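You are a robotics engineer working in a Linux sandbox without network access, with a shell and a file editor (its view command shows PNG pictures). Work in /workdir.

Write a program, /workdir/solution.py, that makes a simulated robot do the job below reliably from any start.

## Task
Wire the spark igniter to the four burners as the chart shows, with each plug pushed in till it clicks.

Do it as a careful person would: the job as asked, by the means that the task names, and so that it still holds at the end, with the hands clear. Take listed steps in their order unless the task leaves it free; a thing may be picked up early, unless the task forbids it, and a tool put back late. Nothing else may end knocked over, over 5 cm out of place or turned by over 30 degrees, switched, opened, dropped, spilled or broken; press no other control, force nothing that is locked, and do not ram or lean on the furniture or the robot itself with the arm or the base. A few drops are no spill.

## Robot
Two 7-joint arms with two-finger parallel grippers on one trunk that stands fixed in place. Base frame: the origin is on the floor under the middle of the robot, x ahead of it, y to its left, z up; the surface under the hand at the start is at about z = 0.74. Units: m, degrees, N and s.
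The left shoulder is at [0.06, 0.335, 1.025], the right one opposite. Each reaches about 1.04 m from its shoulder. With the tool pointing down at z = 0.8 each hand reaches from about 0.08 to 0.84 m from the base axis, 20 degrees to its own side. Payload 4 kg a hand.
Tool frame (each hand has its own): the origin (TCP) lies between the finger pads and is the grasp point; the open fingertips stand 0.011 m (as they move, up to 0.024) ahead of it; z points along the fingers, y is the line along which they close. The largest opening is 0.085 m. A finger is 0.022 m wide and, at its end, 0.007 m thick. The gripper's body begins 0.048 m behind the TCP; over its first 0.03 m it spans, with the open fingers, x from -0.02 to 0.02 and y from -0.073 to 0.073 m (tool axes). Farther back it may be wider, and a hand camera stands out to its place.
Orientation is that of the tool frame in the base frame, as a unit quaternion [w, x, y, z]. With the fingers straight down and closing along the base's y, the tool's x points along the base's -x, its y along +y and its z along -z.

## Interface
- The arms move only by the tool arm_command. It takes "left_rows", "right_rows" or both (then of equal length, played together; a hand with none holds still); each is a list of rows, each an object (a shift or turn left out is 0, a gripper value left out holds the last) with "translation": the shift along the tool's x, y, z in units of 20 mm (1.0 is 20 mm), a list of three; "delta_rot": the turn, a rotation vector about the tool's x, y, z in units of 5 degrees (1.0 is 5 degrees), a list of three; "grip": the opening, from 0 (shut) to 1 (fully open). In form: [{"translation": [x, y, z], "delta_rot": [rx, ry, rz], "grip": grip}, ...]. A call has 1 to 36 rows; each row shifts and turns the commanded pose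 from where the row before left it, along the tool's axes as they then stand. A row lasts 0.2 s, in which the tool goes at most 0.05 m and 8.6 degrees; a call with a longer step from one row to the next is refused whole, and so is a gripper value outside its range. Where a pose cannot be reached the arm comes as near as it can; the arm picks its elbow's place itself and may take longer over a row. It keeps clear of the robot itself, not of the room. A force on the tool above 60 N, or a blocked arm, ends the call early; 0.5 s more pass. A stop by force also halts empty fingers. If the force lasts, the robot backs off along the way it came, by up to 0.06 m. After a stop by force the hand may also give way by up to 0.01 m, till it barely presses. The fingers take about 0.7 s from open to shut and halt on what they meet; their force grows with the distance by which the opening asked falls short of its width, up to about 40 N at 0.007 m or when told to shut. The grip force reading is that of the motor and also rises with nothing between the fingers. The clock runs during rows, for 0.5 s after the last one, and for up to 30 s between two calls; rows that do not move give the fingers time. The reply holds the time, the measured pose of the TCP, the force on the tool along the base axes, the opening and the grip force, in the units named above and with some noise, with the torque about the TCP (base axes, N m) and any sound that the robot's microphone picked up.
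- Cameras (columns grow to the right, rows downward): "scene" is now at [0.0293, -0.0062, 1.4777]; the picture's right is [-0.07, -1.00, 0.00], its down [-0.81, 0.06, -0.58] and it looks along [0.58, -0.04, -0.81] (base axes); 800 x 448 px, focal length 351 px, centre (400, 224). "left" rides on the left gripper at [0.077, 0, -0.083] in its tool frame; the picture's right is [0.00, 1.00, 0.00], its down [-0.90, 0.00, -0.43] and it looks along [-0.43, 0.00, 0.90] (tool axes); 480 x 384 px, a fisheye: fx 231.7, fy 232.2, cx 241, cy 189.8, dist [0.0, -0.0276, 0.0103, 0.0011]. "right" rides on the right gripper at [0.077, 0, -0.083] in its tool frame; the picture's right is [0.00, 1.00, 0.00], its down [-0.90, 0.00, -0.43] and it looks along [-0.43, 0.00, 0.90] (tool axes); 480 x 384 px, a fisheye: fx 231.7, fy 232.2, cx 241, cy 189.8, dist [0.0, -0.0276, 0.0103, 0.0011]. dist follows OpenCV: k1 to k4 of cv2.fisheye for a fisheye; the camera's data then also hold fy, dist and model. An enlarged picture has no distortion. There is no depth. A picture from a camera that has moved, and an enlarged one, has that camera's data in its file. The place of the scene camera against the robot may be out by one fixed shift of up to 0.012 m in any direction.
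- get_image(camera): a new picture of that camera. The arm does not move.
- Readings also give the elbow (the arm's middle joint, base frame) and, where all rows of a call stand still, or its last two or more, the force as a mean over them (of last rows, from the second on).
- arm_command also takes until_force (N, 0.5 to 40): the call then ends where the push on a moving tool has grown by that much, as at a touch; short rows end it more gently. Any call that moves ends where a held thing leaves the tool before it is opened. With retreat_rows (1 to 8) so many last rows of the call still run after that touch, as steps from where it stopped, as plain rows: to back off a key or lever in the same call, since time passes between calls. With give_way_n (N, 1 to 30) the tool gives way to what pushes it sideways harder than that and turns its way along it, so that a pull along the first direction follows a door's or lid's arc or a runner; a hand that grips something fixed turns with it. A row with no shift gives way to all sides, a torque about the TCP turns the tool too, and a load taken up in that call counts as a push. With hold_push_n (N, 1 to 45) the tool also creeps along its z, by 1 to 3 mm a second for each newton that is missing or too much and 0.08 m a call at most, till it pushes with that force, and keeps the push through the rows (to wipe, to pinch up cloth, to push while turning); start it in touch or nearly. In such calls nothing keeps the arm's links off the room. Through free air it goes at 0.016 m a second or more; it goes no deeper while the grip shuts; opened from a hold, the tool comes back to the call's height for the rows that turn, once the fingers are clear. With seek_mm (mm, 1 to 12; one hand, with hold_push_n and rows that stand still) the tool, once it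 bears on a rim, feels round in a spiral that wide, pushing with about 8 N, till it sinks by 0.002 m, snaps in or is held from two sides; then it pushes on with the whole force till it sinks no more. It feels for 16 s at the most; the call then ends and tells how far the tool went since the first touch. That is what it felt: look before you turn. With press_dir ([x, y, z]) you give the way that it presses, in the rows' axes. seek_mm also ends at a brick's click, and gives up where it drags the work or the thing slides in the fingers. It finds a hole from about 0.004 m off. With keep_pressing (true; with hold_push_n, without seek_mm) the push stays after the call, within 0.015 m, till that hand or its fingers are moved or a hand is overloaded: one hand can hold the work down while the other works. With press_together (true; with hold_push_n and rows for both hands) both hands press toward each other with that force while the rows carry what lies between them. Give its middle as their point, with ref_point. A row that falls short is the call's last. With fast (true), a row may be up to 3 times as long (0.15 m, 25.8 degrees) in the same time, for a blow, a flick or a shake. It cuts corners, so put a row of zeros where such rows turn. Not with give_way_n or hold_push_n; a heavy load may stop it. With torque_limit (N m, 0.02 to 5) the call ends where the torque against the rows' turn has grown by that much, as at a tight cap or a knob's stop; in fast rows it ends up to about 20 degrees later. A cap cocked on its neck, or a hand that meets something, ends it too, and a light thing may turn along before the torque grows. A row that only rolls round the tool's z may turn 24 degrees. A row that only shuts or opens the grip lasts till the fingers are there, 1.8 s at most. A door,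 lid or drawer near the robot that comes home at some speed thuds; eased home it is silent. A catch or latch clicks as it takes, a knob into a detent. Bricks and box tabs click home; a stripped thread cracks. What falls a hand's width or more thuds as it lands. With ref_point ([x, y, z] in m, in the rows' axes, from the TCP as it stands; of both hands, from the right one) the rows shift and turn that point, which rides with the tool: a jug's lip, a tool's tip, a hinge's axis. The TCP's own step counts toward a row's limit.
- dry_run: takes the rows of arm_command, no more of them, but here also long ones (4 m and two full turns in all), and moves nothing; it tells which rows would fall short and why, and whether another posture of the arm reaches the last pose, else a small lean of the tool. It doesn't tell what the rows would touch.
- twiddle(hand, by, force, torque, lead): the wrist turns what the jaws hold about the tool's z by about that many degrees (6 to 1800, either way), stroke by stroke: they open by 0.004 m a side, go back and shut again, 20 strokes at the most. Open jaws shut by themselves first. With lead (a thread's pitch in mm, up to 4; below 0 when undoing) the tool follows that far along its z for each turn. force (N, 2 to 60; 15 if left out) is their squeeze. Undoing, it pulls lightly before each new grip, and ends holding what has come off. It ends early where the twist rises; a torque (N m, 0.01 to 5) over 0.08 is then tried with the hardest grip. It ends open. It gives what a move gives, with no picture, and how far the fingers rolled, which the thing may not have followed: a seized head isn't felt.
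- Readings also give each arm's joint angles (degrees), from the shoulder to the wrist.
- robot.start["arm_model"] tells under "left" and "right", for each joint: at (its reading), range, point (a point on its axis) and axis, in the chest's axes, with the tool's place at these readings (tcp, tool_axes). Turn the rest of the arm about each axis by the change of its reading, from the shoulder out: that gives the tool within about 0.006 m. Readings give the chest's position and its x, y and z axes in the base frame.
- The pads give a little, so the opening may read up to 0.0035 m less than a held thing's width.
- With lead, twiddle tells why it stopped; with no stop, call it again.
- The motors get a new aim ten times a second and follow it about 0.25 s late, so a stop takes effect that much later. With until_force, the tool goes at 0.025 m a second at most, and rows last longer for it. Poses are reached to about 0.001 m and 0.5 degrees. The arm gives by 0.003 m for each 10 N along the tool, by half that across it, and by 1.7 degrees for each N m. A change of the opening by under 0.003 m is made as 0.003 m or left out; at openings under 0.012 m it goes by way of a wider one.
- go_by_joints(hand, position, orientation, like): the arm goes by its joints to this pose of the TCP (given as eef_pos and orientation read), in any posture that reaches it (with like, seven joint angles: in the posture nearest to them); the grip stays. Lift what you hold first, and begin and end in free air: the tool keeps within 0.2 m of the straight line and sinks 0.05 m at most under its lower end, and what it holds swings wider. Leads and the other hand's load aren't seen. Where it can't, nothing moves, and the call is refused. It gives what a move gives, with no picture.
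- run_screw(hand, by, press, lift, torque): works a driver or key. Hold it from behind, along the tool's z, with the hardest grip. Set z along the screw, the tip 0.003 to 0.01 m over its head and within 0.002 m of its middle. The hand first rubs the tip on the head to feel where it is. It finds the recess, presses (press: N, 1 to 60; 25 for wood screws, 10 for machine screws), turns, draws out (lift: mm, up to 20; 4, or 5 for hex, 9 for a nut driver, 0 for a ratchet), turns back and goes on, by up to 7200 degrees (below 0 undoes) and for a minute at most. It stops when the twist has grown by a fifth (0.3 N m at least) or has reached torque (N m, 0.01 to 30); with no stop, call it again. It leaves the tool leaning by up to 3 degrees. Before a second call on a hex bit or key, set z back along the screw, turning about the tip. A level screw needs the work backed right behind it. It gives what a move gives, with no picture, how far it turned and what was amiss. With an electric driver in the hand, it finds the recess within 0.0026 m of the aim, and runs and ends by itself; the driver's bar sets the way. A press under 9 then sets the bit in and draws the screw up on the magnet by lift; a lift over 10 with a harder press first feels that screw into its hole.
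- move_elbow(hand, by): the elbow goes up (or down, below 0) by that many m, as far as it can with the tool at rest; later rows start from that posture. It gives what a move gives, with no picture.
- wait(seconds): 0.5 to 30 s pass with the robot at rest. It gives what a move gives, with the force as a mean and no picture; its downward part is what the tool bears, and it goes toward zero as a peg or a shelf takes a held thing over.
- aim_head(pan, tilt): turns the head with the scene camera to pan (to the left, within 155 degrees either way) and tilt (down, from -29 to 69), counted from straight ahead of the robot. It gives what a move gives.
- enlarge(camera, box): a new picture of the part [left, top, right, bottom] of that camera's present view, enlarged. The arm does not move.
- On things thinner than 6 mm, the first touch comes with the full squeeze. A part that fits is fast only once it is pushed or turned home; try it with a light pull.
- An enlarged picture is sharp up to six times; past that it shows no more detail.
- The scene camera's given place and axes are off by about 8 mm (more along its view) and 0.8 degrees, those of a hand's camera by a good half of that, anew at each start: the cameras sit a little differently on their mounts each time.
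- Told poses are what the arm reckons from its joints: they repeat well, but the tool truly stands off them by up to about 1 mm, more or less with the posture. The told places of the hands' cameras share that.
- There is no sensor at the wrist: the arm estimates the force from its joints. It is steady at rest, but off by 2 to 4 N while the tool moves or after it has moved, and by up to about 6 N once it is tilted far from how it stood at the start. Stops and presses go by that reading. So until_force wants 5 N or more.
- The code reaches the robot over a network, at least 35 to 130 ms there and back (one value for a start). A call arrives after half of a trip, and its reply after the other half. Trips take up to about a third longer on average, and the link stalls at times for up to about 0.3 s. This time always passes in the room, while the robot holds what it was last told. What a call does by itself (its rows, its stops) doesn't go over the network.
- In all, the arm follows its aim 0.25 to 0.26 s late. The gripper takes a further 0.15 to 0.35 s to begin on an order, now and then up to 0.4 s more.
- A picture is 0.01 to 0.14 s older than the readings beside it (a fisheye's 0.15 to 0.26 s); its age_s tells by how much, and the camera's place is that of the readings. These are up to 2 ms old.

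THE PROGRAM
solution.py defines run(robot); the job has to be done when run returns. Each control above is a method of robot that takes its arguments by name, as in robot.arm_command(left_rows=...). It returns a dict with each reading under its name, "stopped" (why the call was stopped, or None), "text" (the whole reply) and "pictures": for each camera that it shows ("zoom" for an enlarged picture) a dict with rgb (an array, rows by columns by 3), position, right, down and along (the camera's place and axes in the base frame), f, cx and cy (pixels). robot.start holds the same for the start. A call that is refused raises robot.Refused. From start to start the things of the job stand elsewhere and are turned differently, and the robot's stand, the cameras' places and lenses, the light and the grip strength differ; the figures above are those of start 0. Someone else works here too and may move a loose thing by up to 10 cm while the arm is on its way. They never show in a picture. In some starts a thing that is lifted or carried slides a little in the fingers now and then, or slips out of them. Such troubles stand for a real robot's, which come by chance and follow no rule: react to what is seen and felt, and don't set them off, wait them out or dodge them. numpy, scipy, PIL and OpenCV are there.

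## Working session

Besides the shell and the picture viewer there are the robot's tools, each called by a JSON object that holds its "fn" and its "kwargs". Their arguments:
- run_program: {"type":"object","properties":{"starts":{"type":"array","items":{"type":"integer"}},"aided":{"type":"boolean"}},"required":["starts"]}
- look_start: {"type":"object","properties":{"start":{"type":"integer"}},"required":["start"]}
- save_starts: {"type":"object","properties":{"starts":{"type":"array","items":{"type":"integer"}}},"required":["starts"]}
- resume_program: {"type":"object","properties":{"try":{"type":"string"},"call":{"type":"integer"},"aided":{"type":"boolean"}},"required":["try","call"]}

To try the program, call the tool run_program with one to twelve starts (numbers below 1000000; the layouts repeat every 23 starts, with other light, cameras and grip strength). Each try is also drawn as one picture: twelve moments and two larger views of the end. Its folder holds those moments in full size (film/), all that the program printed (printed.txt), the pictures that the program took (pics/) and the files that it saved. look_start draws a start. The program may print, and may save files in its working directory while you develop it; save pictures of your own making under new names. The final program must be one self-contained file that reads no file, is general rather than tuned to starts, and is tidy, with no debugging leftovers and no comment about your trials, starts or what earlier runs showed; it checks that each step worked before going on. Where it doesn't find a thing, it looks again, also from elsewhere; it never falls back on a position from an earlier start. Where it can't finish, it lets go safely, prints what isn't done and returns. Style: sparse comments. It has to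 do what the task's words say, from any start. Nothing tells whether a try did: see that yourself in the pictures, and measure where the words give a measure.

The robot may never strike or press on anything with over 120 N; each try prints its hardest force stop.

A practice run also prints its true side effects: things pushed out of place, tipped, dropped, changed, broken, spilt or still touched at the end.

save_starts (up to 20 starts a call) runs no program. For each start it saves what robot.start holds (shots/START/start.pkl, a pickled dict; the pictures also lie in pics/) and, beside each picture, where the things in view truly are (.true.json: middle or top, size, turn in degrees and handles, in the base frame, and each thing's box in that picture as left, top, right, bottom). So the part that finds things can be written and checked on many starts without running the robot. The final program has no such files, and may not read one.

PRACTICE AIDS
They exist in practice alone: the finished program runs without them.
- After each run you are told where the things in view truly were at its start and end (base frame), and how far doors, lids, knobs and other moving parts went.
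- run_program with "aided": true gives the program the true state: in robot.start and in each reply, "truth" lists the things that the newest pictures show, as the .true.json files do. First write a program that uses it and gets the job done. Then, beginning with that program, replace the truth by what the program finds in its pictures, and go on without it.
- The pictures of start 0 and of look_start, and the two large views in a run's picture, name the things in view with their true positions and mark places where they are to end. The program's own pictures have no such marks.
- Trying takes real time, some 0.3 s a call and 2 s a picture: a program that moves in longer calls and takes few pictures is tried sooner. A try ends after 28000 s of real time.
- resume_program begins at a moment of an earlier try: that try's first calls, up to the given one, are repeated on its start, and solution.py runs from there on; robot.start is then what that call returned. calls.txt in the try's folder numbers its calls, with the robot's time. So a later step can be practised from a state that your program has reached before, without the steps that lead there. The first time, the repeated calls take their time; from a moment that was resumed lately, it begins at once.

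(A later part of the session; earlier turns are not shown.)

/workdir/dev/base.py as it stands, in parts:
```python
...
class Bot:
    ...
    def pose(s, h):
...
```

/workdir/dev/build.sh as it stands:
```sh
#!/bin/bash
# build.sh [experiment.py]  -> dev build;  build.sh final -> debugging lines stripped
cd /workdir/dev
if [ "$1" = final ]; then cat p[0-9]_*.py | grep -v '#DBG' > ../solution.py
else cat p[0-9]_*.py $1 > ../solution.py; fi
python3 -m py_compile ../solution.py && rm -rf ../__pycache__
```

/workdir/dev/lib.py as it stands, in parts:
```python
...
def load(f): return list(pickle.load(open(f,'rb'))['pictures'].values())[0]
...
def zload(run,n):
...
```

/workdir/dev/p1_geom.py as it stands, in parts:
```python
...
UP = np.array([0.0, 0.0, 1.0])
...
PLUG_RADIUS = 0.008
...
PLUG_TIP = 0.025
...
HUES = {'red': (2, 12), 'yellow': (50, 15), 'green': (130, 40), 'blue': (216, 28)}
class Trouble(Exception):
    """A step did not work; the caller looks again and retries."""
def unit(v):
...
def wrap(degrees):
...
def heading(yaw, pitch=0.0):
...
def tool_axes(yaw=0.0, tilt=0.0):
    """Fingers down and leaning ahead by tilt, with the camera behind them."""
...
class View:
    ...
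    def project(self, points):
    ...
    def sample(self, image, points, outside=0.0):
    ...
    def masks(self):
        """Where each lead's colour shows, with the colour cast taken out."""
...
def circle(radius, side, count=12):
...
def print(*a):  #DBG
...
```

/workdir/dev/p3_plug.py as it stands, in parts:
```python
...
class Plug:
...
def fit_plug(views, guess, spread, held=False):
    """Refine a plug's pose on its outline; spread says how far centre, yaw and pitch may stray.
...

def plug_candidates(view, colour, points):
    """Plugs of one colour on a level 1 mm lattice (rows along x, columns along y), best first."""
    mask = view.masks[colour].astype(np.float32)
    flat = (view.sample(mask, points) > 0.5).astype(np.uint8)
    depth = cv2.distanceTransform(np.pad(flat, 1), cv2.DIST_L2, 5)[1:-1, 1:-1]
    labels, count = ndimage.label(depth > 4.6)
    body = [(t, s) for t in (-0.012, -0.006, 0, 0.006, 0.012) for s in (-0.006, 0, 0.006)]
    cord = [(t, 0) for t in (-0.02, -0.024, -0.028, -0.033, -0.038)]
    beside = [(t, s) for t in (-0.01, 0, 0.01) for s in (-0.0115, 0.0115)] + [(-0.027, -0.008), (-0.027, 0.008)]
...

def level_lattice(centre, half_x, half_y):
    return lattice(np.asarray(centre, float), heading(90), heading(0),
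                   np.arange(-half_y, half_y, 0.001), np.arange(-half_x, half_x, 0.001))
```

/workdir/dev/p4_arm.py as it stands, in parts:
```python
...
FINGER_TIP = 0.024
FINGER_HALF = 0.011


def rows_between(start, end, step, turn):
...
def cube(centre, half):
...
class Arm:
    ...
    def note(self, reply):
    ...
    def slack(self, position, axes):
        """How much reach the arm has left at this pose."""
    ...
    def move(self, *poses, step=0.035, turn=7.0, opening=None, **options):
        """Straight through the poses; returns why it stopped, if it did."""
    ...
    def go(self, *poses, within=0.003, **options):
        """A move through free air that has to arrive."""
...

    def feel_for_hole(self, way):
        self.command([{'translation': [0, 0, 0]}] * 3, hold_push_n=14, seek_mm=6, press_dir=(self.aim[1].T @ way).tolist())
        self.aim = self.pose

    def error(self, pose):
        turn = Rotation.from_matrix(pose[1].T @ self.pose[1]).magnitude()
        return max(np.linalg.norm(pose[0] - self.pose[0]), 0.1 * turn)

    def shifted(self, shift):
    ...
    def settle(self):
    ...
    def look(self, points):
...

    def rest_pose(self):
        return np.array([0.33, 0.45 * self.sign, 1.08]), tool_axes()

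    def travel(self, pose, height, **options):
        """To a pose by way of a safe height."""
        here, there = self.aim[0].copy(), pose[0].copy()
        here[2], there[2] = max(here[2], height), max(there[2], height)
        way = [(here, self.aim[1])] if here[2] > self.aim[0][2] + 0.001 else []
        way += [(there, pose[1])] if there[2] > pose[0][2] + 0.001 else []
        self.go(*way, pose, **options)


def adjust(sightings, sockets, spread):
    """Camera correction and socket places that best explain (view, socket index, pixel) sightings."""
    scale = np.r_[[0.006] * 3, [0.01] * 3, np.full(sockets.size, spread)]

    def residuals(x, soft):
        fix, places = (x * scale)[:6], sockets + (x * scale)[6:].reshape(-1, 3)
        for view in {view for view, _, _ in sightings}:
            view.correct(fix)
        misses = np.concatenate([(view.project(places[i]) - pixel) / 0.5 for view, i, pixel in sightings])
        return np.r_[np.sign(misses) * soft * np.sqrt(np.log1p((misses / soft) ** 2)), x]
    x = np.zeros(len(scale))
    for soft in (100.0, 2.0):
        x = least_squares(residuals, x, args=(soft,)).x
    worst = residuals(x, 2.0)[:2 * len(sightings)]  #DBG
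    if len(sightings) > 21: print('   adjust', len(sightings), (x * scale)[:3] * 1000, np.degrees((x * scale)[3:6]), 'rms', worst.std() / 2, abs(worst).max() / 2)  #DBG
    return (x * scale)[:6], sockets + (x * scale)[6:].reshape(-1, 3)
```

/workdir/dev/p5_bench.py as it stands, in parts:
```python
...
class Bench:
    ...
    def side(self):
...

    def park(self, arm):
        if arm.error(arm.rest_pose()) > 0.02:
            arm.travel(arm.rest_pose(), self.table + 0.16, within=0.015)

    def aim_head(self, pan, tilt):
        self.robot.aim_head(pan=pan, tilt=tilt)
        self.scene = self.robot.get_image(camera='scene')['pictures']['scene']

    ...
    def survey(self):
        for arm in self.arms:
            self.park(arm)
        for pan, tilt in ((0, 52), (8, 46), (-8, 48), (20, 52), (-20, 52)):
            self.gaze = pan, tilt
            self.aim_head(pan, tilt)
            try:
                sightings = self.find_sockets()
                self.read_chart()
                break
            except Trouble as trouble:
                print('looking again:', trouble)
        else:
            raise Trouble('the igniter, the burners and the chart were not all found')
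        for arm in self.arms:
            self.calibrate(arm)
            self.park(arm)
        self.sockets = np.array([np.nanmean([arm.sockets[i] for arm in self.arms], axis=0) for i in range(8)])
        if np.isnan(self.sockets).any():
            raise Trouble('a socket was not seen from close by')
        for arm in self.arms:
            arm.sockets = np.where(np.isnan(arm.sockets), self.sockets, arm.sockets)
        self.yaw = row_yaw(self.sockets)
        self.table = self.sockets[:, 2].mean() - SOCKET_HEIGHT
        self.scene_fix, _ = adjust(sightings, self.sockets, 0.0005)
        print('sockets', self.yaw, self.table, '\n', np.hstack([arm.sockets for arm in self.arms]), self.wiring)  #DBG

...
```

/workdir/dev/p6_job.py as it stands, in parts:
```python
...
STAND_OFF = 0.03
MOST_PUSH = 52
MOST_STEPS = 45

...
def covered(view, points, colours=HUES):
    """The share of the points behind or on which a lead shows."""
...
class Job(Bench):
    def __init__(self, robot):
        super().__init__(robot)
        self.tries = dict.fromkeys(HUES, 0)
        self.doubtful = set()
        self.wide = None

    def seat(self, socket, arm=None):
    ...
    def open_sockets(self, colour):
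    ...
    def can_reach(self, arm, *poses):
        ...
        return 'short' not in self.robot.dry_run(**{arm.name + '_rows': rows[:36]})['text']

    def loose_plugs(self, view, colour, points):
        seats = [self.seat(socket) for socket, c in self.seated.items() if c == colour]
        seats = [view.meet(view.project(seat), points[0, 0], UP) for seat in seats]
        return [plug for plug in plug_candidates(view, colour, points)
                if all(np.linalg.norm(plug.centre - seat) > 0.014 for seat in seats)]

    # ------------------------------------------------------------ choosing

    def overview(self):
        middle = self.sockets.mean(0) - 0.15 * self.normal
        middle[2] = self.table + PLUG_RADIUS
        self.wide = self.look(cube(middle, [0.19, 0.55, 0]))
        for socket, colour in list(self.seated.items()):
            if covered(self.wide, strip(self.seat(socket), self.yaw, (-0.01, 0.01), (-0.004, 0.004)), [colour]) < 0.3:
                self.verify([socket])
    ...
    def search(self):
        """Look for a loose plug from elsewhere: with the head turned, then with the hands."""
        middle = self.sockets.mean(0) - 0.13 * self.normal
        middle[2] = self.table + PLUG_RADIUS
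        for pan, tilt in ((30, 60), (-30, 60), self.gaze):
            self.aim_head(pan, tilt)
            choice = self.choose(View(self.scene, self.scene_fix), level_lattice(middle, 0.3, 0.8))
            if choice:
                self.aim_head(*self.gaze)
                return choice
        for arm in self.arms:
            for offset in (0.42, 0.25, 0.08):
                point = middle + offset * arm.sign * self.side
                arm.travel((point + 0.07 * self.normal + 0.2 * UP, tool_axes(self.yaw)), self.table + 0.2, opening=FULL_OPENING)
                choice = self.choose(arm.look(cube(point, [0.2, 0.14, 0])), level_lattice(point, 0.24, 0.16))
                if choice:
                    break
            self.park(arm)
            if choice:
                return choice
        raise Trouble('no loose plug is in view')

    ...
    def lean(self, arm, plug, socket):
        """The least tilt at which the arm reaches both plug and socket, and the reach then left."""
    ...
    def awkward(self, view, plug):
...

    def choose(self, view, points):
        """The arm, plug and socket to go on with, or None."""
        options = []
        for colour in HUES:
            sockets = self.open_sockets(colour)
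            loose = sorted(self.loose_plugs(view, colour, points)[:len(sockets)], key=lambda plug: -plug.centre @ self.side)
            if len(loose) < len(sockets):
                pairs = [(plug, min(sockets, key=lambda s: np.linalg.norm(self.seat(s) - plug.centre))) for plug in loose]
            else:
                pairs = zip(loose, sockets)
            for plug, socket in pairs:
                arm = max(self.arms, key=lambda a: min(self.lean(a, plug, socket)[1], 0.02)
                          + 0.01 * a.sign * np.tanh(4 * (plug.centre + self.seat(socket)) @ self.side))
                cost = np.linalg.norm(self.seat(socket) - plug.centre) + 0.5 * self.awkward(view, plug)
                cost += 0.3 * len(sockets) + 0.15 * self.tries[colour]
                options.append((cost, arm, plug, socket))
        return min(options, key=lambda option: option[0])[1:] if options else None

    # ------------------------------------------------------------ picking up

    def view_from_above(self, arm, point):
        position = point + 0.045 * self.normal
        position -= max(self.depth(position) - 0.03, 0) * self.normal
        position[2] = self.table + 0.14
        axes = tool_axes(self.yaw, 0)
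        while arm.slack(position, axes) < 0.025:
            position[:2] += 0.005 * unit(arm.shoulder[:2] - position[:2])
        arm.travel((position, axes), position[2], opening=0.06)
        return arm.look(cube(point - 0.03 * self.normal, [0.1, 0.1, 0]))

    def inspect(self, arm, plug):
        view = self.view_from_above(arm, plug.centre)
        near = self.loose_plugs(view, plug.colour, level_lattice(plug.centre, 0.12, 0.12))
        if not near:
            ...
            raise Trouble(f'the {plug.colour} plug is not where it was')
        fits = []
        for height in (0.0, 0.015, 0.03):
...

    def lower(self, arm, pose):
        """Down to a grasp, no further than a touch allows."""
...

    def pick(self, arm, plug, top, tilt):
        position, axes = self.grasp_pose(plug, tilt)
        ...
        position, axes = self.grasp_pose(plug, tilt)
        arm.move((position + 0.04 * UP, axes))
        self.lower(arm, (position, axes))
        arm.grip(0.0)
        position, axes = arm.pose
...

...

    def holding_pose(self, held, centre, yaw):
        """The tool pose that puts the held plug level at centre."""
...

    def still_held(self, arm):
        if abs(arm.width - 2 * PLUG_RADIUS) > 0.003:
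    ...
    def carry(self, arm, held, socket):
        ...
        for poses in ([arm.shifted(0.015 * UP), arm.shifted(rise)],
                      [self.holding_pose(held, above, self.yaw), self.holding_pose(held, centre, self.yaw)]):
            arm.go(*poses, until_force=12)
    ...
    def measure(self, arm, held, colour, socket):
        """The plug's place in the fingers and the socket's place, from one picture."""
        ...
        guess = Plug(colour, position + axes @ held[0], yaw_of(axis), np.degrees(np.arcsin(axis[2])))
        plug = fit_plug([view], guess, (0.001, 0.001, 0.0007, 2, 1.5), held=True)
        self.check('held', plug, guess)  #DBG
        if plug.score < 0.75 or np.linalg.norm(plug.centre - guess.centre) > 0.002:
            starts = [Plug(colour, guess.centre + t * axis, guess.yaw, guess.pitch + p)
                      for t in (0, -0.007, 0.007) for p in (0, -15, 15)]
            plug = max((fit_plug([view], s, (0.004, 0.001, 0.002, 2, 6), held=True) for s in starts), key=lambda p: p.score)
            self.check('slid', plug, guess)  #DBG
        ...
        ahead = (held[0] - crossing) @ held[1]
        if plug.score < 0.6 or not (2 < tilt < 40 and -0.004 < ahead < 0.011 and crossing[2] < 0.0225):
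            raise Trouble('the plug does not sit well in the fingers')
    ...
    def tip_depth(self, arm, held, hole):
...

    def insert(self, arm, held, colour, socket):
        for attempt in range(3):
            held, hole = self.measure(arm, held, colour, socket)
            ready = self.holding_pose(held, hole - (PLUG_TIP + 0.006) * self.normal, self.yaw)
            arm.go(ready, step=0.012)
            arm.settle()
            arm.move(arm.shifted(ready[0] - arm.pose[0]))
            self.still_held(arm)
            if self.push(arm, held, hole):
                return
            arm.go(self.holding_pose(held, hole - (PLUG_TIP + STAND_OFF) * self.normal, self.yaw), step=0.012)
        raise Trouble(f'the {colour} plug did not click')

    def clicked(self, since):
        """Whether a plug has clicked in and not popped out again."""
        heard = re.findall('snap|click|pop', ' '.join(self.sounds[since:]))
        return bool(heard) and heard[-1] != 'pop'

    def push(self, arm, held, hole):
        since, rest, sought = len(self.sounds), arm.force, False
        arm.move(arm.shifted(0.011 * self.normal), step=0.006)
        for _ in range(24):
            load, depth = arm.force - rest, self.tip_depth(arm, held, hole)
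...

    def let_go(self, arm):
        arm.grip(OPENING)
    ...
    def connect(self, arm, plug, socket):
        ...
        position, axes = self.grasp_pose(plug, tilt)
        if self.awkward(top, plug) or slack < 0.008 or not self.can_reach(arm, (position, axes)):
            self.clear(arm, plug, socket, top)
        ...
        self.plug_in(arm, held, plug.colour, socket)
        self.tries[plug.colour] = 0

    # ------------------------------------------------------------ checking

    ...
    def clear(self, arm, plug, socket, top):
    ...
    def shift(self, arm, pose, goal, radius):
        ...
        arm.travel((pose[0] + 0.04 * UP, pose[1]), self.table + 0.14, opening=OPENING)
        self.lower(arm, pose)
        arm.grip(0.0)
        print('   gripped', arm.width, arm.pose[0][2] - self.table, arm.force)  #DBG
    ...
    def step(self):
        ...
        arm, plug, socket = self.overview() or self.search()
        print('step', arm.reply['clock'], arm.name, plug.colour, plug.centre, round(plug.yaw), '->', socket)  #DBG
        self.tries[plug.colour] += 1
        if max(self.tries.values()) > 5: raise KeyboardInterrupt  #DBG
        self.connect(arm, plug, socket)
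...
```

{"fn": "resume_program", "kwargs": {"try": "012_start3", "call": 285, "aided": true}}

```text
start 3: the program ran to its end; ended at 402 s after 11 calls; force stops 0; side effects: ig red lead b is still touched; picture: runs/013_start3/film.png
truly, at the start (base frame, m): red ignition lead middle [0.342, 0.076, 0.745]; red plug middle [0.454, -0.018, 0.749], turned -102.0 degrees; red plug middle [0.481, 0.119, 0.748], turned -101.0 degrees; yellow ignition lead middle [0.428, -0.044, 0.744]; yellow plug middle [0.538, 0.051, 0.748], turned -79.0 degrees; yellow plug middle [0.566, -0.088, 0.748], turned -79.0 degrees; blue ignition lead middle [0.409, 0.245, 0.743]; blue plug middle [0.543, 0.189, 0.748], turned -84.0 degrees; blue plug middle [0.528, 0.328, 0.748], turned -84.0 degrees; green ignition lead middle [0.306, -0.07, 0.743]; green plug middle [0.451, -0.07, 0.748], turned -116.0 degrees; green plug middle [0.384, -0.193, 0.748], turned -119.0 degrees
truly, at the end (base frame, m): red ignition lead middle [0.458, 0.172, 0.764]; red plug middle [0.585, 0.119, 0.785], turned -90.0 degrees; red plug middle [0.581, 0.235, 0.788], turned -90.0 degrees; yellow ignition lead middle [0.464, -0.033, 0.76]; yellow plug middle [0.584, 0.073, 0.784], turned -90.0 degrees; yellow plug middle [0.585, -0.135, 0.785], turned -90.0 degrees; blue ignition lead middle [0.483, 0.193, 0.768]; blue plug middle [0.584, 0.028, 0.785], turned -92.0 degrees; blue plug middle [0.584, 0.354, 0.785], turned -88.0 degrees; green ignition lead middle [0.468, -0.136, 0.761]; green plug middle [0.584, -0.019, 0.785], turned -90.0 degrees; green plug middle [0.585, -0.255, 0.785], turned -90.0 degrees; wiring chart middle [0.861, -0.008, 0.873], turned -88.0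 degrees
start [0.5693 0.2344 0.8043] [  0.3 -14.5  -0.3] [-3.9  0.5  0.7] [ 0.08 -0.45 -0.16] None 
[([0.585, 0.119, 0.785], -90.0, 90), ([0.577, 0.235, 0.785], -90.0, 90)]
sought [0.5739 0.2351 0.8075] [-0.6 -8.3 -0.8] [-1.2 -1.6 -1.1] [ 0.49 -0.25  0.  ] None stopped in row 3 (left hand): it sank and bears again, or is held from
[([0.585, 0.119, 0.785], -90.0, 90), ([0.579, 0.235, 0.788], -90.0, 83)]
push [0.574  0.2351 0.8076] [-0.8 -7.9 -0.8] [-7.4 -1.   2. ] [ 0.51 -0.23  0.01] None 
push [0.5742 0.2351 0.8078] [-0.8 -7.5 -0.8] [-13.8  -0.3   3.9] [ 0.51 -0.13  0.01] None 
push [0.5744 0.2351 0.8079] [-0.9 -7.1 -0.6] [-19.4   0.2   5.3] [ 0.44 -0.07 -0.03] None 
push [0.5745 0.2351 0.8081] [-0.9 -6.7 -0.5] [-24.4   0.8   6.9] [ 0.48 -0.05 -0.03] None 
push [0.575  0.235  0.8082] [-0.9 -6.4 -0.5] [-30.    1.6   8.4] [0.44 0.09 0.01] None 
push [0.5754 0.235  0.8083] [-1.  -6.1 -0.4] [-34.9   2.1  10.9] [0.42 0.21 0.04] None 
push [0.5764 0.235  0.8079] [-1.  -5.8 -0.4] [-38.9   2.7  11.8] [ 0.36  0.19 -0.07] None 
[([0.585, 0.119, 0.785], -90.0, 90), ([0.581, 0.235, 0.788], -90.0, 82)]
```

```bash
cd /workdir/dev; cat > t7.py <<'E'
from lib import *
s=pickle.load(open('../shots/1/start.pkl','rb'))
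for name,sg in(('left',1),('right',-1)):
    m=s['arm_model'][name]
    def fk(q):
        R=np.eye(3);t=np.zeros(3);pts=[]
        for a,p,ax,qq in zip(m['at'],m['point'],m['axis'],q):
            pts.append(R@np.array(p)+t)
            r=Rotation.from_rotvec(np.radians(qq-a)*np.array(ax)).as_matrix()
            t=R@(np.array(p)-r@np.array(p))+t; R=R@r
        c=np.array(s['chest position'])
        return R@np.array(m['tcp'])+t+c,R@np.array(m['tool_axes']).T,pts[3]+c
    def res(q):
        p,R,e=fk(q); return np.r_[(p-[0.33,0.45*sg,1.08])*10,Rotation.from_matrix(R.T@tool_axes()).as_rotvec(),(e-[0.05,0.59*sg,1.355])]
    o=least_squares(res,np.array([-40,35,-80,100,35,93,155.]));print(name,o.x.round(),o.cost)
E
python3 t7.py
```

```text
left [ -89.   39. -113.  101.   36.   95.  154.] 3.511926214845875e-07
right [ -89.   39. -113.  101.   36.   95.  154.] 4.5736890773964826e-07
```

```bash
cd /workdir/dev; cat > ed.py <<'E'
class Ed:
    def __init__(s,f): s.f=f; s.t=open(f).read()
    def sub(s,a,b):
        assert s.t.count(a)==1,(s.t.count(a),a); s.t=s.t.replace(a,b); s.save()
    def between(s,a,b,new):
        i=s.t.index(a); j=s.t.index(b,i); s.t=s.t[:i]+new+s.t[j:]; s.save()
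    def save(s): open(s.f,'w').write(s.t)
E
python3 - <<'E'
from ed import Ed
e=Ed('p4_arm.py')
e.sub("FINGER_HALF = 0.011\n","FINGER_HALF = 0.011\nREST_JOINTS = [-89, 39, -113, 101, 36, 95, 154]\n")
e.between('    def feel_for_hole(','    def error(','')
e.between('    def travel(','def adjust(','''    def travel(self, pose, height, **options):
        """To a pose by way of a safe height."""
        here, there = self.aim[0].copy(), pose[0].copy()
        here[2], there[2] = max(here[2], height), max(there[2], height)
        way = [(here, self.aim[1])] if here[2] > self.aim[0][2] + 0.001 else []
        way += [(there, pose[1])] if there[2] > pose[0][2] + 0.001 else []
        self.go(*way, pose, **options)

    def park(self, table):
        """Out of the head's view, in the posture that leaves the wrist free to turn."""
        rest = np.array([0.33, 0.45 * self.sign, 1.08]), tool_axes()
        try:
            if self.error(rest) > 0.03:
                self.travel(rest, table + 0.16, within=0.015)
        except Trouble:
            if self.pose[0][2] < table + 0.15:
                raise
        if self.error(rest) > 0.03 or abs(np.subtract(self.reply[self.name + '_joint angles'], REST_JOINTS)).max() > 50:
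            print('   by joints', self.name, self.pose[0], self.reply[self.name + '_joint angles'])  #DBG
            self.note(self.robot.go_by_joints(hand=self.name, position=rest[0].tolist(), orientation=[0, 0, 1, 0], like=REST_JOINTS))
            self.aim = self.pose
            print('   now', self.pose[0], self.reply[self.name + '_joint angles'])  #DBG


''')
e.between('    def rest_pose(','    def travel(','')

e=Ed('p5_bench.py')
e.between('    def park(self','    def aim_head(','')
e.t=e.t.replace('self.park(arm)','arm.park(self.table)'); e.save()

e=Ed('p3_plug.py')
e.between('def plug_candidates(','def level_lattice(','''def plug_candidates(view, mask, colour, points):
    """Plugs that a colour's mask shows on a level 1 mm lattice (rows along x, columns along y), best first."""
    flat = (view.sample(mask, points) > 0.5).astype(np.uint8)
    depth = cv2.distanceTransform(np.pad(flat, 1), cv2.DIST_L2, 5)[1:-1, 1:-1]
    labels, count = ndimage.label(ndimage.binary_dilation(depth > 4.6, iterations=3))
    body = [(t, s) for t in (-0.012, -0.006, 0, 0.006, 0.012) for s in (-0.006, 0, 0.006)]
    cord = [(t, 0) for t in (-0.02, -0.024, -0.028, -0.033, -0.038)]
    beside = [(t, s) for t in (-0.01, 0, 0.01) for s in (-0.0115, 0.0115)] + [(-0.027, -0.008), (-0.027, 0.008)]
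    ahead = [(0.026, 0), (0.031, 0), (0.036, 0), (0.026, -0.005), (0.026, 0.005)]
    probes = np.array(body + cord + beside + ahead)
    weights = np.concatenate([np.full(len(g), w / len(g)) for g, w in
                              ((body, 0.7), (cord, 0.3), (beside, -0.5), (ahead, -0.3))])
    yaws = np.arange(-180, 180, 6.0)
    shapes = np.array([np.outer(probes[:, 0], heading(a)) + np.outer(probes[:, 1], heading(a + 90)) for a in yaws])
    mask, found = cv2.GaussianBlur(mask, (0, 0), 1.0), []
    for i in range(1, count + 1):
        centres = points[::2, ::2][labels[::2, ::2] == i]
        if not 0 < len(centres) < 500:
            continue
        score = view.sample(mask, centres[:, None, None] + shapes[None]) @ weights
        while score.max() > 0.45:
            j, k = np.unravel_index(score.argmax(), score.shape)
            offset = centres - centres[j]
            same = (abs(offset @ heading(yaws[k])) < 0.024) & (abs(offset @ heading(yaws[k] + 90)) < 0.013)
            js, ks = np.nonzero((score > score.max() - 0.02) & same[:, None] & (abs(wrap(yaws - yaws[k])) <= 30))
            found.append(Plug(colour, centres[js].mean(0), yaws[k] + wrap(yaws[ks] - yaws[k]).mean(), 0.0, score.max()))
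            score[same] = 0
    return sorted(found, key=lambda plug: -plug.score)


''')

e=Ed('p6_job.py')
e.t=e.t.replace('self.park(arm)','arm.park(self.table)'); e.save()
e.between('    def loose_plugs(','    # ------------------------------------------------------------ choosing','''    def loose_plugs(self, view, colour, points):
        mask = view.masks[colour].astype(np.float32)
        ring = circle(PLUG_RADIUS + 0.002, self.side)
        for socket in self.wiring[colour]:
            shell = np.vstack([self.seat(socket) + ring + t * self.normal for t in (-0.022, 0.017)])
            if socket in self.seated and ((shell - view.position) @ view.axes[2]).min() > 0.05:
                cv2.fillConvexPoly(mask, cv2.convexHull(np.rint(view.project(shell)).astype(np.int32)), 0)
        return plug_candidates(view, mask, colour, points)

''')
e.between('    def choose(self, view, points):','    # ------------------------------------------------------------ picking up','''    def overhung(self, plug, socket):
        """Whether the lead in this socket would hang over the plug."""
        ahead = -self.depth(plug.centre)
        return ahead < 0.25 and abs((plug.centre - self.sockets[socket]) @ self.side) < 0.035 + 0.1 * ahead

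    def choose(self, view, points):
        """The arm, plug and socket to go on with, or None."""
        pairs = []
        for colour in HUES:
            sockets = self.open_sockets(colour)
            loose = [plug for plug in self.loose_plugs(view, colour, points)
                     if sum(np.linalg.norm(plug.centre - place) < 0.02 for place in self.mirages) < 3]
            loose = sorted(loose[:len(sockets)], key=lambda plug: -plug.centre @ self.side)
            if len(loose) < len(sockets):
                sockets = [min(sockets, key=lambda s: np.linalg.norm(self.seat(s) - plug.centre)) for plug in loose]
            pairs += zip(loose, sockets)
        options = []
        for plug, socket in pairs:
            arm = max(self.arms, key=lambda a: min(self.lean(a, plug, socket)[1], 0.02)
                      + 0.01 * a.sign * np.tanh(4 * (plug.centre + self.seat(socket)) @ self.side))
            cost = np.linalg.norm(self.seat(socket) - plug.centre) + 0.35 * self.awkward(view, plug)
            cost += 0.4 * sum(self.overhung(other, socket) for other, _ in pairs if other is not plug)
            cost += 0.2 * len(self.open_sockets(plug.colour)) + 0.15 * max(self.tries[plug.colour] - 1, 0)
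            options.append((cost, arm, plug, socket))
        return min(options, key=lambda option: option[0])[1:] if options else None

''')
e.between('    def view_from_above(','        fits = []','''    def view_from_above(self, arm, point, aside):
        position = point + 0.045 * self.normal + aside * self.side
        position -= max(self.depth(position) - 0.03, 0) * self.normal
        position[2] = self.table + 0.14
        axes = tool_axes(self.yaw, 0)
        while arm.slack(position, axes) < 0.025:
            position[:2] += 0.005 * unit(arm.shoulder[:2] - position[:2])
        arm.travel((position, axes), position[2], opening=0.06, within=0.006)
        return arm.look(cube(point - 0.03 * self.normal, [0.1, 0.1, 0]))

    def inspect(self, arm, plug):
        """The plug as the hand's camera sees it from above, or else from either side."""
        for aside in (0.0, 0.08, -0.08):
            view = self.view_from_above(arm, plug.centre, aside)
            near = self.loose_plugs(view, plug.colour, level_lattice(plug.centre, 0.05, 0.05))
            if near or not covered(view, level_lattice(plug.centre, 0.01, 0.01), [plug.colour]):
                break
        if not near:
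            self.mirages.append(plug.centre)
            raise Trouble(f'the {plug.colour} plug is not where it was')
        guess = max(near, key=lambda p: p.score - 10 * np.linalg.norm(p.centre - plug.centre))
''')
e.between('    def lower(self, arm, pose):','    def pick(','''    def lower(self, arm, pose, on_table):
        """Down to a grasp; on the table the fingers go on till they touch it."""
        goal = pose[0] - 0.005 * UP * on_table, pose[1]
        for _ in range(3):
            if not arm.move(goal, until_force=7):
                return
            if arm.pose[0][2] - pose[0][2] < 0.004:
                print('   touched at %.4f' % (arm.pose[0][2] - pose[0][2]))  #DBG
                arm.move((np.r_[pose[0][:2], arm.pose[0][2] + 0.001], pose[1]))
                return
        raise Trouble('something is in the way of the fingers')

''')
e.sub('''        arm.move((position + 0.04 * UP, axes))
        self.lower(arm, (position, axes))
''','''        arm.go((position + 0.025 * UP, axes), step=0.012)
        self.lower(arm, (position, axes), plug.centre[2] < self.table + PLUG_RADIUS + 0.004)
''')
e.sub("        self.lower(arm, pose)\n","        self.lower(arm, pose, True)\n")
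e.between('    def holding_pose(','    def still_held(','''    def holding_pose(self, held, centre):
        """The tool pose that puts the held plug at centre, in line with the sockets."""
        offset, axis = held
        axes = tool_axes(self.yaw - np.degrees(np.arcsin(axis[1])), np.degrees(np.arctan2(axis[2], -axis[0])) + DROOP)
        return centre - axes @ offset, axes

''')
e.sub("[self.holding_pose(held, above, self.yaw), self.holding_pose(held, centre, self.yaw)]","[self.holding_pose(held, above), self.holding_pose(held, centre)]")
e.sub("plug = fit_plug([view], guess, (0.001, 0.001, 0.0007, 2, 1.5), held=True)","plug = fit_plug([view], guess, (0.001, 0.002, 0.0007, 1, 1.5), held=True)")
e.sub("if plug.score < 0.75 or np.linalg.norm(plug.centre - guess.centre) > 0.002:","if plug.score < 0.8 or np.linalg.norm((plug.centre - guess.centre) @ axes[:, ::2]) > 0.0015:")
e.sub("(0.004, 0.001, 0.002, 2, 6)","(0.004, 0.002, 0.002, 1, 6)")
e.sub("crossing[2] < 0.0225","crossing[2] < 0.024")
e.between('    def insert(self','    def clicked(','''    def insert(self, arm, held, colour, socket):
        """Push the plug in; where the pin meets the rim, aim a little higher or lower."""
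        held, hole = self.measure(arm, held, colour, socket)
        jams = 0
        for rise in (0.0, 0.003, -0.003, 0.006, -0.006):
            position, axes = self.holding_pose(held, hole)
            ready = position + rise * UP - PLUG_TIP * axes @ held[1] - 0.006 * self.normal
            arm.go((ready, axes), step=0.012)
            arm.settle()
            arm.move(arm.shifted(ready - arm.pose[0]))
            self.still_held(arm)
            entered = self.push(arm, held, hole)
            if self.clicked():
                return
            arm.go(arm.shifted(-STAND_OFF * self.normal), step=0.012)
            jams += entered
            if jams == 2:
                break
            held, hole = self.measure(arm, held, colour, socket)
        raise Trouble(f'the {colour} plug did not click')

''')
e.between('    def clicked(','    def let_go(','''    def clicked(self):
        """Whether a plug has clicked in during the last push and not popped out again."""
        heard = re.findall('snap|click|pop', ' '.join(self.sounds))
        return bool(heard) and heard[-1] != 'pop'

    def push(self, arm, held, hole):
        """Press in small steps till it clicks; returns whether the pin found the hole."""
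        self.sounds.clear()
        rest = arm.force
        arm.move(arm.shifted(0.011 * self.normal), step=0.006)
        for _ in range(14):
            load, depth = arm.force - rest, self.tip_depth(arm, held, hole)
            along = -load @ self.normal
            print('     push %.4f' % depth, load)  #DBG
            if self.clicked() or along > (MOST_PUSH if depth > 0.0025 else 14) or depth > 0.015:
                break
            if arm.move(arm.shifted(0.003 * self.normal + 0.0002 * (load + along * self.normal))):
                break
        arm.move((arm.pose[0] + 0.001 * self.normal, arm.aim[1]))
        return depth > 0.0025

''')
e.sub("MOST_PUSH = 52\n","DROOP = 1.5\nMOST_PUSH = 50\n")
e.sub("        self.doubtful = set()\n","        self.doubtful = set()\n        self.mirages = []\n")
e.sub("        if self.awkward(top, plug) or slack < 0.008 or not self.can_reach(arm, (position, axes)):","        stubborn = self.tries[plug.colour] % 5 == 0\n        if stubborn or self.awkward(top, plug) or slack < 0.008 or not self.can_reach(arm, (position, axes)):")
e.sub("        self.tries[plug.colour] = 0\n","        self.tries[plug.colour] = 0\n        self.mirages.clear()\n")
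e.sub("level_lattice(middle, 0.3, 0.8)","level_lattice(middle, 0.3, 0.72)")
e.sub("if max(self.tries.values()) > 5:","if max(self.tries.values()) > 6:")
e.sub("        print('step', arm.reply['clock'],","        print('step', max(a.reply['clock'] for a in self.arms),")
E
./build.sh; grep -n 'plug_candidates' t2.py; cat t2.py | head -40
```

```text
8:        for p in plug_candidates(v,c,pts):
from lib import *
for s in range(12):
    D=f'../runs/008_start{s}/'
    v=View(load(D+'z2.pkl')); t=time.time()
    T=truth(D+'z2.pkl'); T=T['things'] if isinstance(T,dict) else T
    pts=level_lattice((0.55,0,0.748),0.3,0.6); out=[]
    for c in HUES:
        for p in plug_candidates(v,c,pts):
            q=min([x for x in T if x['name']==c+' plug'],key=lambda x:np.linalg.norm(p.centre-x['centre']))
            d=(p.centre-q['centre'])*1000
            out.append('%s%.2f(%d,%d,%d)'%(c[0],p.score,d[0],d[1],wrap(p.yaw-q['yaw']-90)))
    print(s,round(time.time()-t,1),' '.join(out))
    m,yaw=find_igniter(v,(0.7,0),(0.22,0.35),0.784); b=find_burners(v,m,yaw); yaw=row_yaw(np.array(b))
    v=View(load(D+'z1.pkl'))
    try:
        rows=chart_rows(v)
        L=[face_sign(v,p+0.028*heading(yaw+90)+0.007*UP,yaw,(0.016,0.024)) for p in b]
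        N=[face_sign(v,m+(1.5-i)*0.046*heading(yaw+90)+0.023*UP,yaw,(0.015,0.0145),True) for i in range(4)]
        a=np.array([r[2] for r in rows])@np.array(L).T; n=np.array([r[1] for r in rows])@np.array(N).T
        def margin(a):
            t=sorted(sum(a[i,j] for i,j in enumerate(p)) for p in itertools.permutations(range(4))); i,j=linear_sum_assignment(-a); return j,round(t[-1]-t[-2],2),round(a[i,j].min(),2)
        print('    ',round(yaw,1),[r[0] for r in rows],margin(a),margin(n))
    except Trouble as e: print('    ',e)
D='../runs/005_start1/'; fix=np.r_[-0.001,0.0052,-0.0001,np.radians([-0.2939,0.2137,-0.1525])]
ims=[]
for n,c,y in (('w7',(0.569,0.097,0.748),-25),('g0',(0.569,0.097,0.748),-25),('g1',(0.569,0.097,0.748),-25),('g4',(0.599,0.138,0.773),-1)):
    v=View(load(D+n+'.pkl'),fix); t=time.time()
    p=fit_plug([v],Plug('red',np.array(c)+[0.002,-0.001,0],y+4),(0.01,0.01,0.01,10,10)); print(n,p.centre,p.yaw,p.pitch,p.score,time.time()-t)
    ims.append(overlay(v,[p],2)[:640,240:720] if n!='w7' else overlay(v,[p],2)[200:840,140:620])
cv2.imwrite('../v/a.png',np.hstack(ims))
```

```bash
cd /workdir/dev; cat > t8.py <<'E'
from lib import *
for run in sys.argv[1:]:
  for f in sorted(glob.glob(run+'/z*.pkl')):
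    n=int(f[-7:-4]); v,T,cam,_=zload(run,n)
    if cam!='scene' or n<30: continue
    t=time.time(); pts=level_lattice((0.55,0,0.748),0.3,0.65); out=[]
    for c in HUES:
        Q=[x for x in T if x['name']==c+' plug']
        m=v.masks[c].astype(np.float32); ring=circle(0.01,heading(90))
        for q in Q:
            if q['centre'][2]>0.78:
                sh=np.vstack([np.array(q['centre'])+ring+tt*heading(0) for tt in(-0.022,0.017)])
                cv2.fillConvexPoly(m,cv2.convexHull(np.rint(v.project(sh)).astype(np.int32)),0)
        Q=[q for q in Q if q['centre'][2]<0.78]
        P=plug_candidates(v,m,c,pts)
        for q in Q:
            if not any(np.linalg.norm(p.centre-q['centre'])<0.012 for p in P): out.append('MISS %s'%c)
        for p in P:
            q=min(Q,key=lambda x:np.linalg.norm(p.centre-x['centre'])) if Q else None
            if q is None or np.linalg.norm(p.centre-q['centre'])>0.012: out.append('FALSE %s %.2f %s'%(c,p.score,p.centre.round(2)))
            elif abs(wrap(p.yaw-q['yaw']-90))>20: out.append('yaw %s %.2f %d'%(c,p.score,wrap(p.yaw-q['yaw']-90)))
            elif p.score<0.7: out.append('low %s %.2f'%(c,p.score))
    if out: print(run[-8:],n,round(time.time()-t,1),out)
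E
python3 t8.py ../runs/012_start{0,3,8,12,13}; python3 - <<'E'
import sys; sys.argv=['']
from lib import *
v,T,cam,_=zload('../runs/012_start13',277)
m=v.masks['green'].astype(np.float32)
for p in plug_candidates(v,m,'green',level_lattice((0.6278,-0.2927,0.748),0.05,0.05)): print(p.centre,p.yaw,p.score)
E
```

```text
2_start0 46 0.4 ['FALSE red 0.55 [0.58 0.16 0.75]', 'FALSE yellow 0.61 [ 0.34 -0.02  0.75]', 'FALSE yellow 0.60 [ 0.34 -0.03  0.75]', 'FALSE green 0.60 [ 0.52 -0.13  0.75]']
2_start0 77 0.3 ['FALSE yellow 0.62 [ 0.34 -0.05  0.75]', 'FALSE green 0.63 [ 0.53 -0.27  0.75]', 'FALSE green 0.59 [ 0.52 -0.13  0.75]']
2_start0 107 0.3 ['FALSE yellow 0.60 [ 0.34 -0.06  0.75]', 'FALSE yellow 0.55 [0.5  0.07 0.75]', 'FALSE green 0.60 [ 0.53 -0.27  0.75]', 'FALSE green 0.59 [ 0.52 -0.13  0.75]']
2_start0 138 0.2 ['FALSE yellow 0.61 [ 0.35 -0.06  0.75]', 'FALSE yellow 0.55 [0.5  0.07 0.75]', 'FALSE green 0.58 [ 0.52 -0.13  0.75]']
2_start0 168 0.2 ['FALSE yellow 0.60 [ 0.34 -0.05  0.75]', 'FALSE yellow 0.60 [ 0.34 -0.06  0.75]', 'FALSE green 0.56 [ 0.53 -0.14  0.75]']
2_start0 199 0.2 ['FALSE yellow 0.60 [ 0.35 -0.06  0.75]', 'FALSE yellow 0.60 [ 0.34 -0.05  0.75]']
2_start0 259 0.2 ['FALSE yellow 0.50 [0.68 0.02 0.75]']
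2_start0 272 0.2 ['FALSE yellow 0.50 [0.68 0.02 0.75]', 'FALSE blue 0.59 [0.62 0.24 0.75]']
2_start3 46 0.3 ['FALSE yellow 0.54 [ 0.54 -0.09  0.75]', 'FALSE blue 0.54 [0.52 0.19 0.75]']
2_start3 76 0.3 ['FALSE yellow 0.56 [ 0.54 -0.09  0.75]', 'FALSE blue 0.54 [0.52 0.19 0.75]']
2_start3 105 0.3 ['FALSE yellow 0.51 [ 0.58 -0.14  0.75]', 'FALSE green 0.52 [ 0.43 -0.06  0.75]', 'FALSE blue 0.54 [0.52 0.19 0.75]']
2_start3 134 0.2 ['FALSE red 0.54 [ 0.43 -0.01  0.75]', 'FALSE yellow 0.49 [ 0.58 -0.14  0.75]', 'FALSE green 0.52 [ 0.44 -0.06  0.75]']
2_start3 162 0.3 ['FALSE red 0.54 [ 0.43 -0.01  0.75]', 'FALSE green 0.54 [ 0.43 -0.06  0.75]']
2_start3 192 0.2 ['low red 0.64', 'FALSE yellow 0.55 [0.57 0.08 0.75]', 'FALSE green 0.57 [ 0.37 -0.18  0.75]']
2_start3 222 0.3 ['FALSE yellow 0.52 [0.57 0.08 0.75]']
2_start3 253 0.2 ['yaw red 0.70 175', 'FALSE yellow 0.52 [0.57 0.07 0.75]']
2_start3 266 0.2 ['FALSE red 0.53 [0.5  0.15 0.75]', 'FALSE red 0.52 [0.57 0.12 0.75]', 'FALSE yellow 0.57 [ 0.57 -0.14  0.75]', 'FALSE yellow 0.54 [0.57 0.08 0.75]']
2_start8 46 0.3 ['FALSE red 0.52 [0.56 0.16 0.75]', 'FALSE yellow 0.65 [0.84 0.03 0.75]', 'FALSE yellow 0.65 [ 0.84 -0.03  0.75]', 'FALSE yellow 0.51 [0.84 0.   0.75]', 'FALSE green 0.65 [ 0.71 -0.39  0.75]', 'FALSE green 0.64 [ 0.69 -0.25  0.75]', 'FALSE blue 0.62 [0.61 0.25 0.75]']
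2_start8 76 0.3 ['FALSE red 0.52 [0.56 0.16 0.75]', 'FALSE yellow 0.65 [0.84 0.03 0.75]', 'FALSE yellow 0.65 [ 0.84 -0.03  0.75]', 'FALSE yellow 0.60 [ 0.6  -0.03  0.75]', 'FALSE yellow 0.51 [ 0.84 -0.    0.75]', 'FALSE green 0.66 [ 0.71 -0.39  0.75]', 'FALSE green 0.64 [ 0.69 -0.25  0.75]', 'FALSE blue 0.61 [0.61 0.25 0.75]']
2_start8 107 0.3 ['FALSE red 0.52 [0.56 0.16 0.75]', 'FALSE yellow 0.65 [0.84 0.03 0.75]', 'FALSE yellow 0.64 [ 0.84 -0.03  0.75]', 'FALSE yellow 0.51 [0.84 0.   0.75]', 'FALSE green 0.65 [ 0.69 -0.25  0.75]', 'FALSE green 0.64 [ 0.71 -0.39  0.75]', 'FALSE blue 0.61 [0.61 0.25 0.75]']
2_start8 138 0.3 ['FALSE red 0.54 [0.58 0.03 0.75]', 'FALSE yellow 0.65 [ 0.84 -0.03  0.75]', 'FALSE yellow 0.65 [0.84 0.03 0.75]', 'FALSE yellow 0.51 [ 0.84 -0.    0.75]', 'FALSE green 0.64 [ 0.71 -0.39  0.75]', 'FALSE green 0.64 [ 0.69 -0.25  0.75]']
2_start8 167 0.3 ['FALSE red 0.56 [0.58 0.03 0.75]', 'FALSE yellow 0.65 [0.84 0.03 0.75]', 'FALSE yellow 0.65 [ 0.84 -0.03  0.75]', 'FALSE yellow 0.51 [0.84 0.   0.75]', 'FALSE green 0.63 [ 0.71 -0.39  0.75]', 'FALSE green 0.63 [ 0.69 -0.25  0.75]']
2_start8 197 0.3 ['MISS red', 'FALSE red 0.63 [0.58 0.03 0.75]', 'FALSE yellow 0.65 [0.84 0.03 0.75]', 'FALSE yellow 0.64 [ 0.84 -0.03  0.75]', 'FALSE yellow 0.52 [0.85 0.   0.75]', 'FALSE yellow 0.50 [0.84 0.01 0.75]', 'FALSE green 0.65 [ 0.71 -0.39  0.75]', 'FALSE green 0.64 [ 0.69 -0.25  0.75]']
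2_start8 210 0.3 ['FALSE red 0.59 [0.6  0.08 0.75]', 'FALSE yellow 0.65 [0.84 0.03 0.75]', 'FALSE yellow 0.65 [ 0.84 -0.03  0.75]', 'FALSE yellow 0.52 [0.85 0.   0.75]', 'FALSE yellow 0.45 [0.83 0.   0.75]', 'FALSE green 0.64 [ 0.71 -0.39  0.75]', 'FALSE green 0.63 [ 0.69 -0.25  0.75]']
2_start8 241 0.3 ['FALSE yellow 0.65 [0.84 0.03 0.75]', 'FALSE yellow 0.65 [ 0.84 -0.03  0.75]', 'FALSE yellow 0.58 [0.67 0.03 0.75]', 'FALSE yellow 0.52 [0.84 0.   0.75]', 'FALSE green 0.64 [ 0.71 -0.39  0.75]', 'FALSE green 0.64 [ 0.69 -0.25  0.75]']
2_start8 254 0.3 ['FALSE yellow 0.65 [ 0.84 -0.03  0.75]', 'FALSE yellow 0.65 [0.84 0.03 0.75]', 'FALSE yellow 0.57 [0.67 0.03 0.75]', 'FALSE yellow 0.51 [ 0.84 -0.    0.75]', 'FALSE green 0.62 [ 0.61 -0.39  0.75]', 'FALSE green 0.61 [ 0.69 -0.25  0.75]']
2_start8 284 0.3 ['FALSE yellow 0.65 [0.84 0.03 0.75]', 'FALSE yellow 0.65 [ 0.84 -0.03  0.75]', 'FALSE yellow 0.57 [0.67 0.03 0.75]', 'FALSE yellow 0.51 [ 0.84 -0.    0.75]', 'FALSE green 0.67 [ 0.69 -0.24  0.75]']
2_start8 297 0.3 ['FALSE yellow 0.65 [0.84 0.03 0.75]', 'FALSE yellow 0.64 [ 0.84 -0.03  0.75]', 'FALSE yellow 0.54 [0.67 0.02 0.75]', 'FALSE yellow 0.51 [0.84 0.   0.75]', 'FALSE green 0.62 [ 0.6  -0.22  0.75]']
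_start12 46 0.3 ['FALSE red 0.50 [ 0.61 -0.13  0.75]', 'FALSE yellow 0.65 [ 0.84 -0.08  0.75]', 'FALSE yellow 0.65 [ 0.84 -0.03  0.75]', 'FALSE yellow 0.60 [ 0.63 -0.06  0.75]', 'FALSE yellow 0.53 [ 0.84 -0.05  0.75]', 'FALSE green 0.65 [ 0.58 -0.28  0.75]', 'FALSE green 0.62 [ 0.67 -0.16  0.75]', 'FALSE blue 0.58 [0.66 0.34 0.75]']
_start12 76 0.3 ['FALSE red 0.52 [ 0.61 -0.12  0.75]', 'FALSE red 0.50 [ 0.54 -0.    0.75]', 'FALSE yellow 0.65 [ 0.84 -0.03  0.75]', 'FALSE yellow 0.65 [ 0.84 -0.08  0.75]', 'FALSE yellow 0.54 [ 0.63 -0.03  0.75]', 'FALSE yellow 0.49 [ 0.84 -0.06  0.75]', 'FALSE green 0.67 [ 0.58 -0.28  0.75]', 'FALSE green 0.62 [ 0.67 -0.16  0.75]', 'FALSE blue 0.58 [0.66 0.34 0.75]']
_start12 104 0.3 ['FALSE red 0.54 [ 0.61 -0.12  0.75]', 'FALSE red 0.51 [ 0.54 -0.    0.75]', 'FALSE yellow 0.65 [ 0.84 -0.08  0.75]', 'FALSE yellow 0.65 [ 0.84 -0.03  0.75]', 'FALSE yellow 0.53 [ 0.63 -0.03  0.75]', 'FALSE yellow 0.50 [ 0.84 -0.05  0.75]', 'FALSE green 0.63 [ 0.67 -0.16  0.75]', 'FALSE green 0.61 [ 0.58 -0.28  0.75]', 'FALSE blue 0.58 [0.66 0.34 0.75]']
_start12 133 0.3 ['FALSE red 0.51 [ 0.54 -0.    0.75]', 'FALSE red 0.49 [ 0.61 -0.13  0.75]', 'FALSE yellow 0.65 [ 0.84 -0.03  0.75]', 'FALSE yellow 0.65 [ 0.84 -0.08  0.75]', 'FALSE yellow 0.58 [ 0.5  -0.13  0.75]', 'FALSE yellow 0.53 [ 0.63 -0.03  0.75]', 'FALSE yellow 0.51 [ 0.84 -0.06  0.75]', 'FALSE green 0.63 [ 0.67 -0.16  0.75]', 'FALSE green 0.61 [ 0.58 -0.28  0.75]', 'FALSE blue 0.54 [0.62 0.2  0.75]']
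_start12 163 0.3 ['FALSE red 0.54 [ 0.61 -0.12  0.75]', 'FALSE yellow 0.65 [ 0.84 -0.03  0.75]', 'FALSE yellow 0.65 [ 0.84 -0.08  0.75]', 'FALSE yellow 0.49 [ 0.84 -0.06  0.75]', 'FALSE green 0.61 [ 0.67 -0.16  0.75]', 'FALSE green 0.61 [ 0.58 -0.28  0.75]']
_start12 183 0.3 ['FALSE yellow 0.65 [ 0.84 -0.08  0.75]', 'FALSE yellow 0.65 [ 0.84 -0.03  0.75]', 'FALSE yellow 0.49 [ 0.84 -0.06  0.75]', 'FALSE green 0.65 [ 0.66 -0.17  0.75]', 'FALSE green 0.63 [ 0.62 -0.35  0.75]']
_start12 211 0.3 ['FALSE red 0.55 [ 0.62 -0.01  0.75]', 'FALSE red 0.55 [0.67 0.02 0.75]', 'FALSE yellow 0.66 [ 0.84 -0.03  0.75]', 'FALSE yellow 0.65 [ 0.84 -0.08  0.75]', 'FALSE yellow 0.58 [ 0.5  -0.13  0.75]', 'FALSE yellow 0.55 [ 0.65 -0.03  0.75]', 'FALSE yellow 0.52 [ 0.51 -0.08  0.75]', 'FALSE yellow 0.50 [ 0.84 -0.06  0.75]', 'FALSE green 0.64 [ 0.66 -0.17  0.75]', 'FALSE green 0.62 [ 0.62 -0.35  0.75]']
_start12 226 0.3 ['FALSE red 0.48 [ 0.59 -0.05  0.75]', 'FALSE yellow 0.65 [ 0.84 -0.03  0.75]', 'FALSE yellow 0.65 [ 0.84 -0.08  0.75]', 'FALSE yellow 0.50 [ 0.84 -0.06  0.75]', 'FALSE yellow 0.46 [ 0.66 -0.03  0.75]', 'FALSE green 0.67 [ 0.67 -0.17  0.75]', 'FALSE green 0.63 [ 0.62 -0.35  0.75]']
_start12 256 0.3 ['FALSE yellow 0.65 [ 0.84 -0.03  0.75]', 'FALSE yellow 0.65 [ 0.84 -0.08  0.75]', 'FALSE yellow 0.49 [ 0.84 -0.06  0.75]', 'FALSE green 0.66 [ 0.67 -0.17  0.75]', 'FALSE green 0.63 [ 0.62 -0.35  0.75]']
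_start12 286 0.3 ['FALSE yellow 0.65 [ 0.84 -0.03  0.75]', 'FALSE yellow 0.65 [ 0.84 -0.08  0.75]', 'FALSE yellow 0.58 [ 0.5  -0.11  0.75]', 'FALSE yellow 0.49 [ 0.84 -0.06  0.75]', 'FALSE green 0.63 [ 0.66 -0.17  0.75]']
_start12 306 0.3 ['FALSE yellow 0.65 [ 0.84 -0.03  0.75]', 'FALSE yellow 0.65 [ 0.84 -0.08  0.75]', 'FALSE yellow 0.59 [ 0.5  -0.12  0.75]', 'FALSE yellow 0.49 [ 0.84 -0.06  0.75]', 'FALSE yellow 0.46 [ 0.64 -0.03  0.75]', 'FALSE green 0.60 [ 0.62 -0.12  0.75]']
_start13 46 0.3 ['FALSE red 0.62 [0.3  0.07 0.75]', 'FALSE yellow 0.61 [ 0.59 -0.15  0.75]', 'FALSE yellow 0.57 [ 0.56 -0.02  0.75]', 'FALSE green 0.51 [ 0.66 -0.43  0.75]']
_start13 78 0.3 ['FALSE red 0.63 [0.3  0.08 0.75]', 'FALSE yellow 0.50 [ 0.63 -0.2   0.75]']
_start13 109 0.3 ['FALSE red 0.56 [ 0.46 -0.03  0.75]', 'FALSE yellow 0.56 [0.62 0.02 0.75]', 'FALSE green 0.53 [ 0.66 -0.43  0.75]']
_start13 139 0.3 ['FALSE red 0.51 [ 0.46 -0.04  0.75]', 'FALSE yellow 0.58 [0.62 0.02 0.75]', 'FALSE yellow 0.50 [0.59 0.02 0.75]', 'FALSE green 0.51 [ 0.66 -0.43  0.75]']
_start13 170 0.3 ['FALSE yellow 0.54 [0.54 0.02 0.75]', 'FALSE green 0.51 [ 0.66 -0.43  0.75]']
_start13 199 0.2 ['FALSE yellow 0.55 [0.55 0.02 0.75]', 'FALSE green 0.52 [ 0.66 -0.43  0.75]']
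_start13 212 0.2 ['FALSE yellow 0.55 [0.55 0.02 0.75]', 'FALSE green 0.52 [ 0.66 -0.43  0.75]']
_start13 243 0.2 ['FALSE red 0.46 [0.6  0.07 0.75]', 'FALSE yellow 0.59 [0.62 0.02 0.75]', 'FALSE green 0.52 [ 0.66 -0.43  0.75]']
_start13 274 0.2 ['FALSE yellow 0.56 [0.58 0.02 0.75]', 'FALSE green 0.60 [ 0.6  -0.28  0.75]']
_start13 279 0.2 ['FALSE yellow 0.62 [0.61 0.02 0.75]', 'FALSE yellow 0.59 [0.62 0.02 0.75]', 'FALSE yellow 0.58 [0.58 0.02 0.75]', 'FALSE green 0.64 [ 0.61 -0.28  0.75]']
_start13 284 0.2 ['FALSE red 0.46 [0.6  0.07 0.75]', 'FALSE yellow 0.56 [0.58 0.02 0.75]', 'FALSE green 0.60 [ 0.6  -0.28  0.75]']
_start13 289 0.2 ['FALSE green 0.66 [ 0.61 -0.28  0.75]']
_start13 294 0.2 ['FALSE yellow 0.55 [0.58 0.02 0.75]', 'FALSE green 0.62 [ 0.6  -0.28  0.75]']
_start13 299 0.2 ['FALSE yellow 0.58 [0.58 0.02 0.75]', 'FALSE yellow 0.57 [0.62 0.02 0.75]', 'FALSE yellow 0.56 [0.61 0.02 0.75]', 'FALSE green 0.60 [ 0.6  -0.28  0.75]']
[ 0.6488 -0.3087  0.748 ] 0.0 0.9949339971600254
[ 0.6178 -0.2867  0.748 ] 141.0 0.7951512176013847
[ 0.6238 -0.3107  0.748 ] -168.0 0.6864627610348785
```

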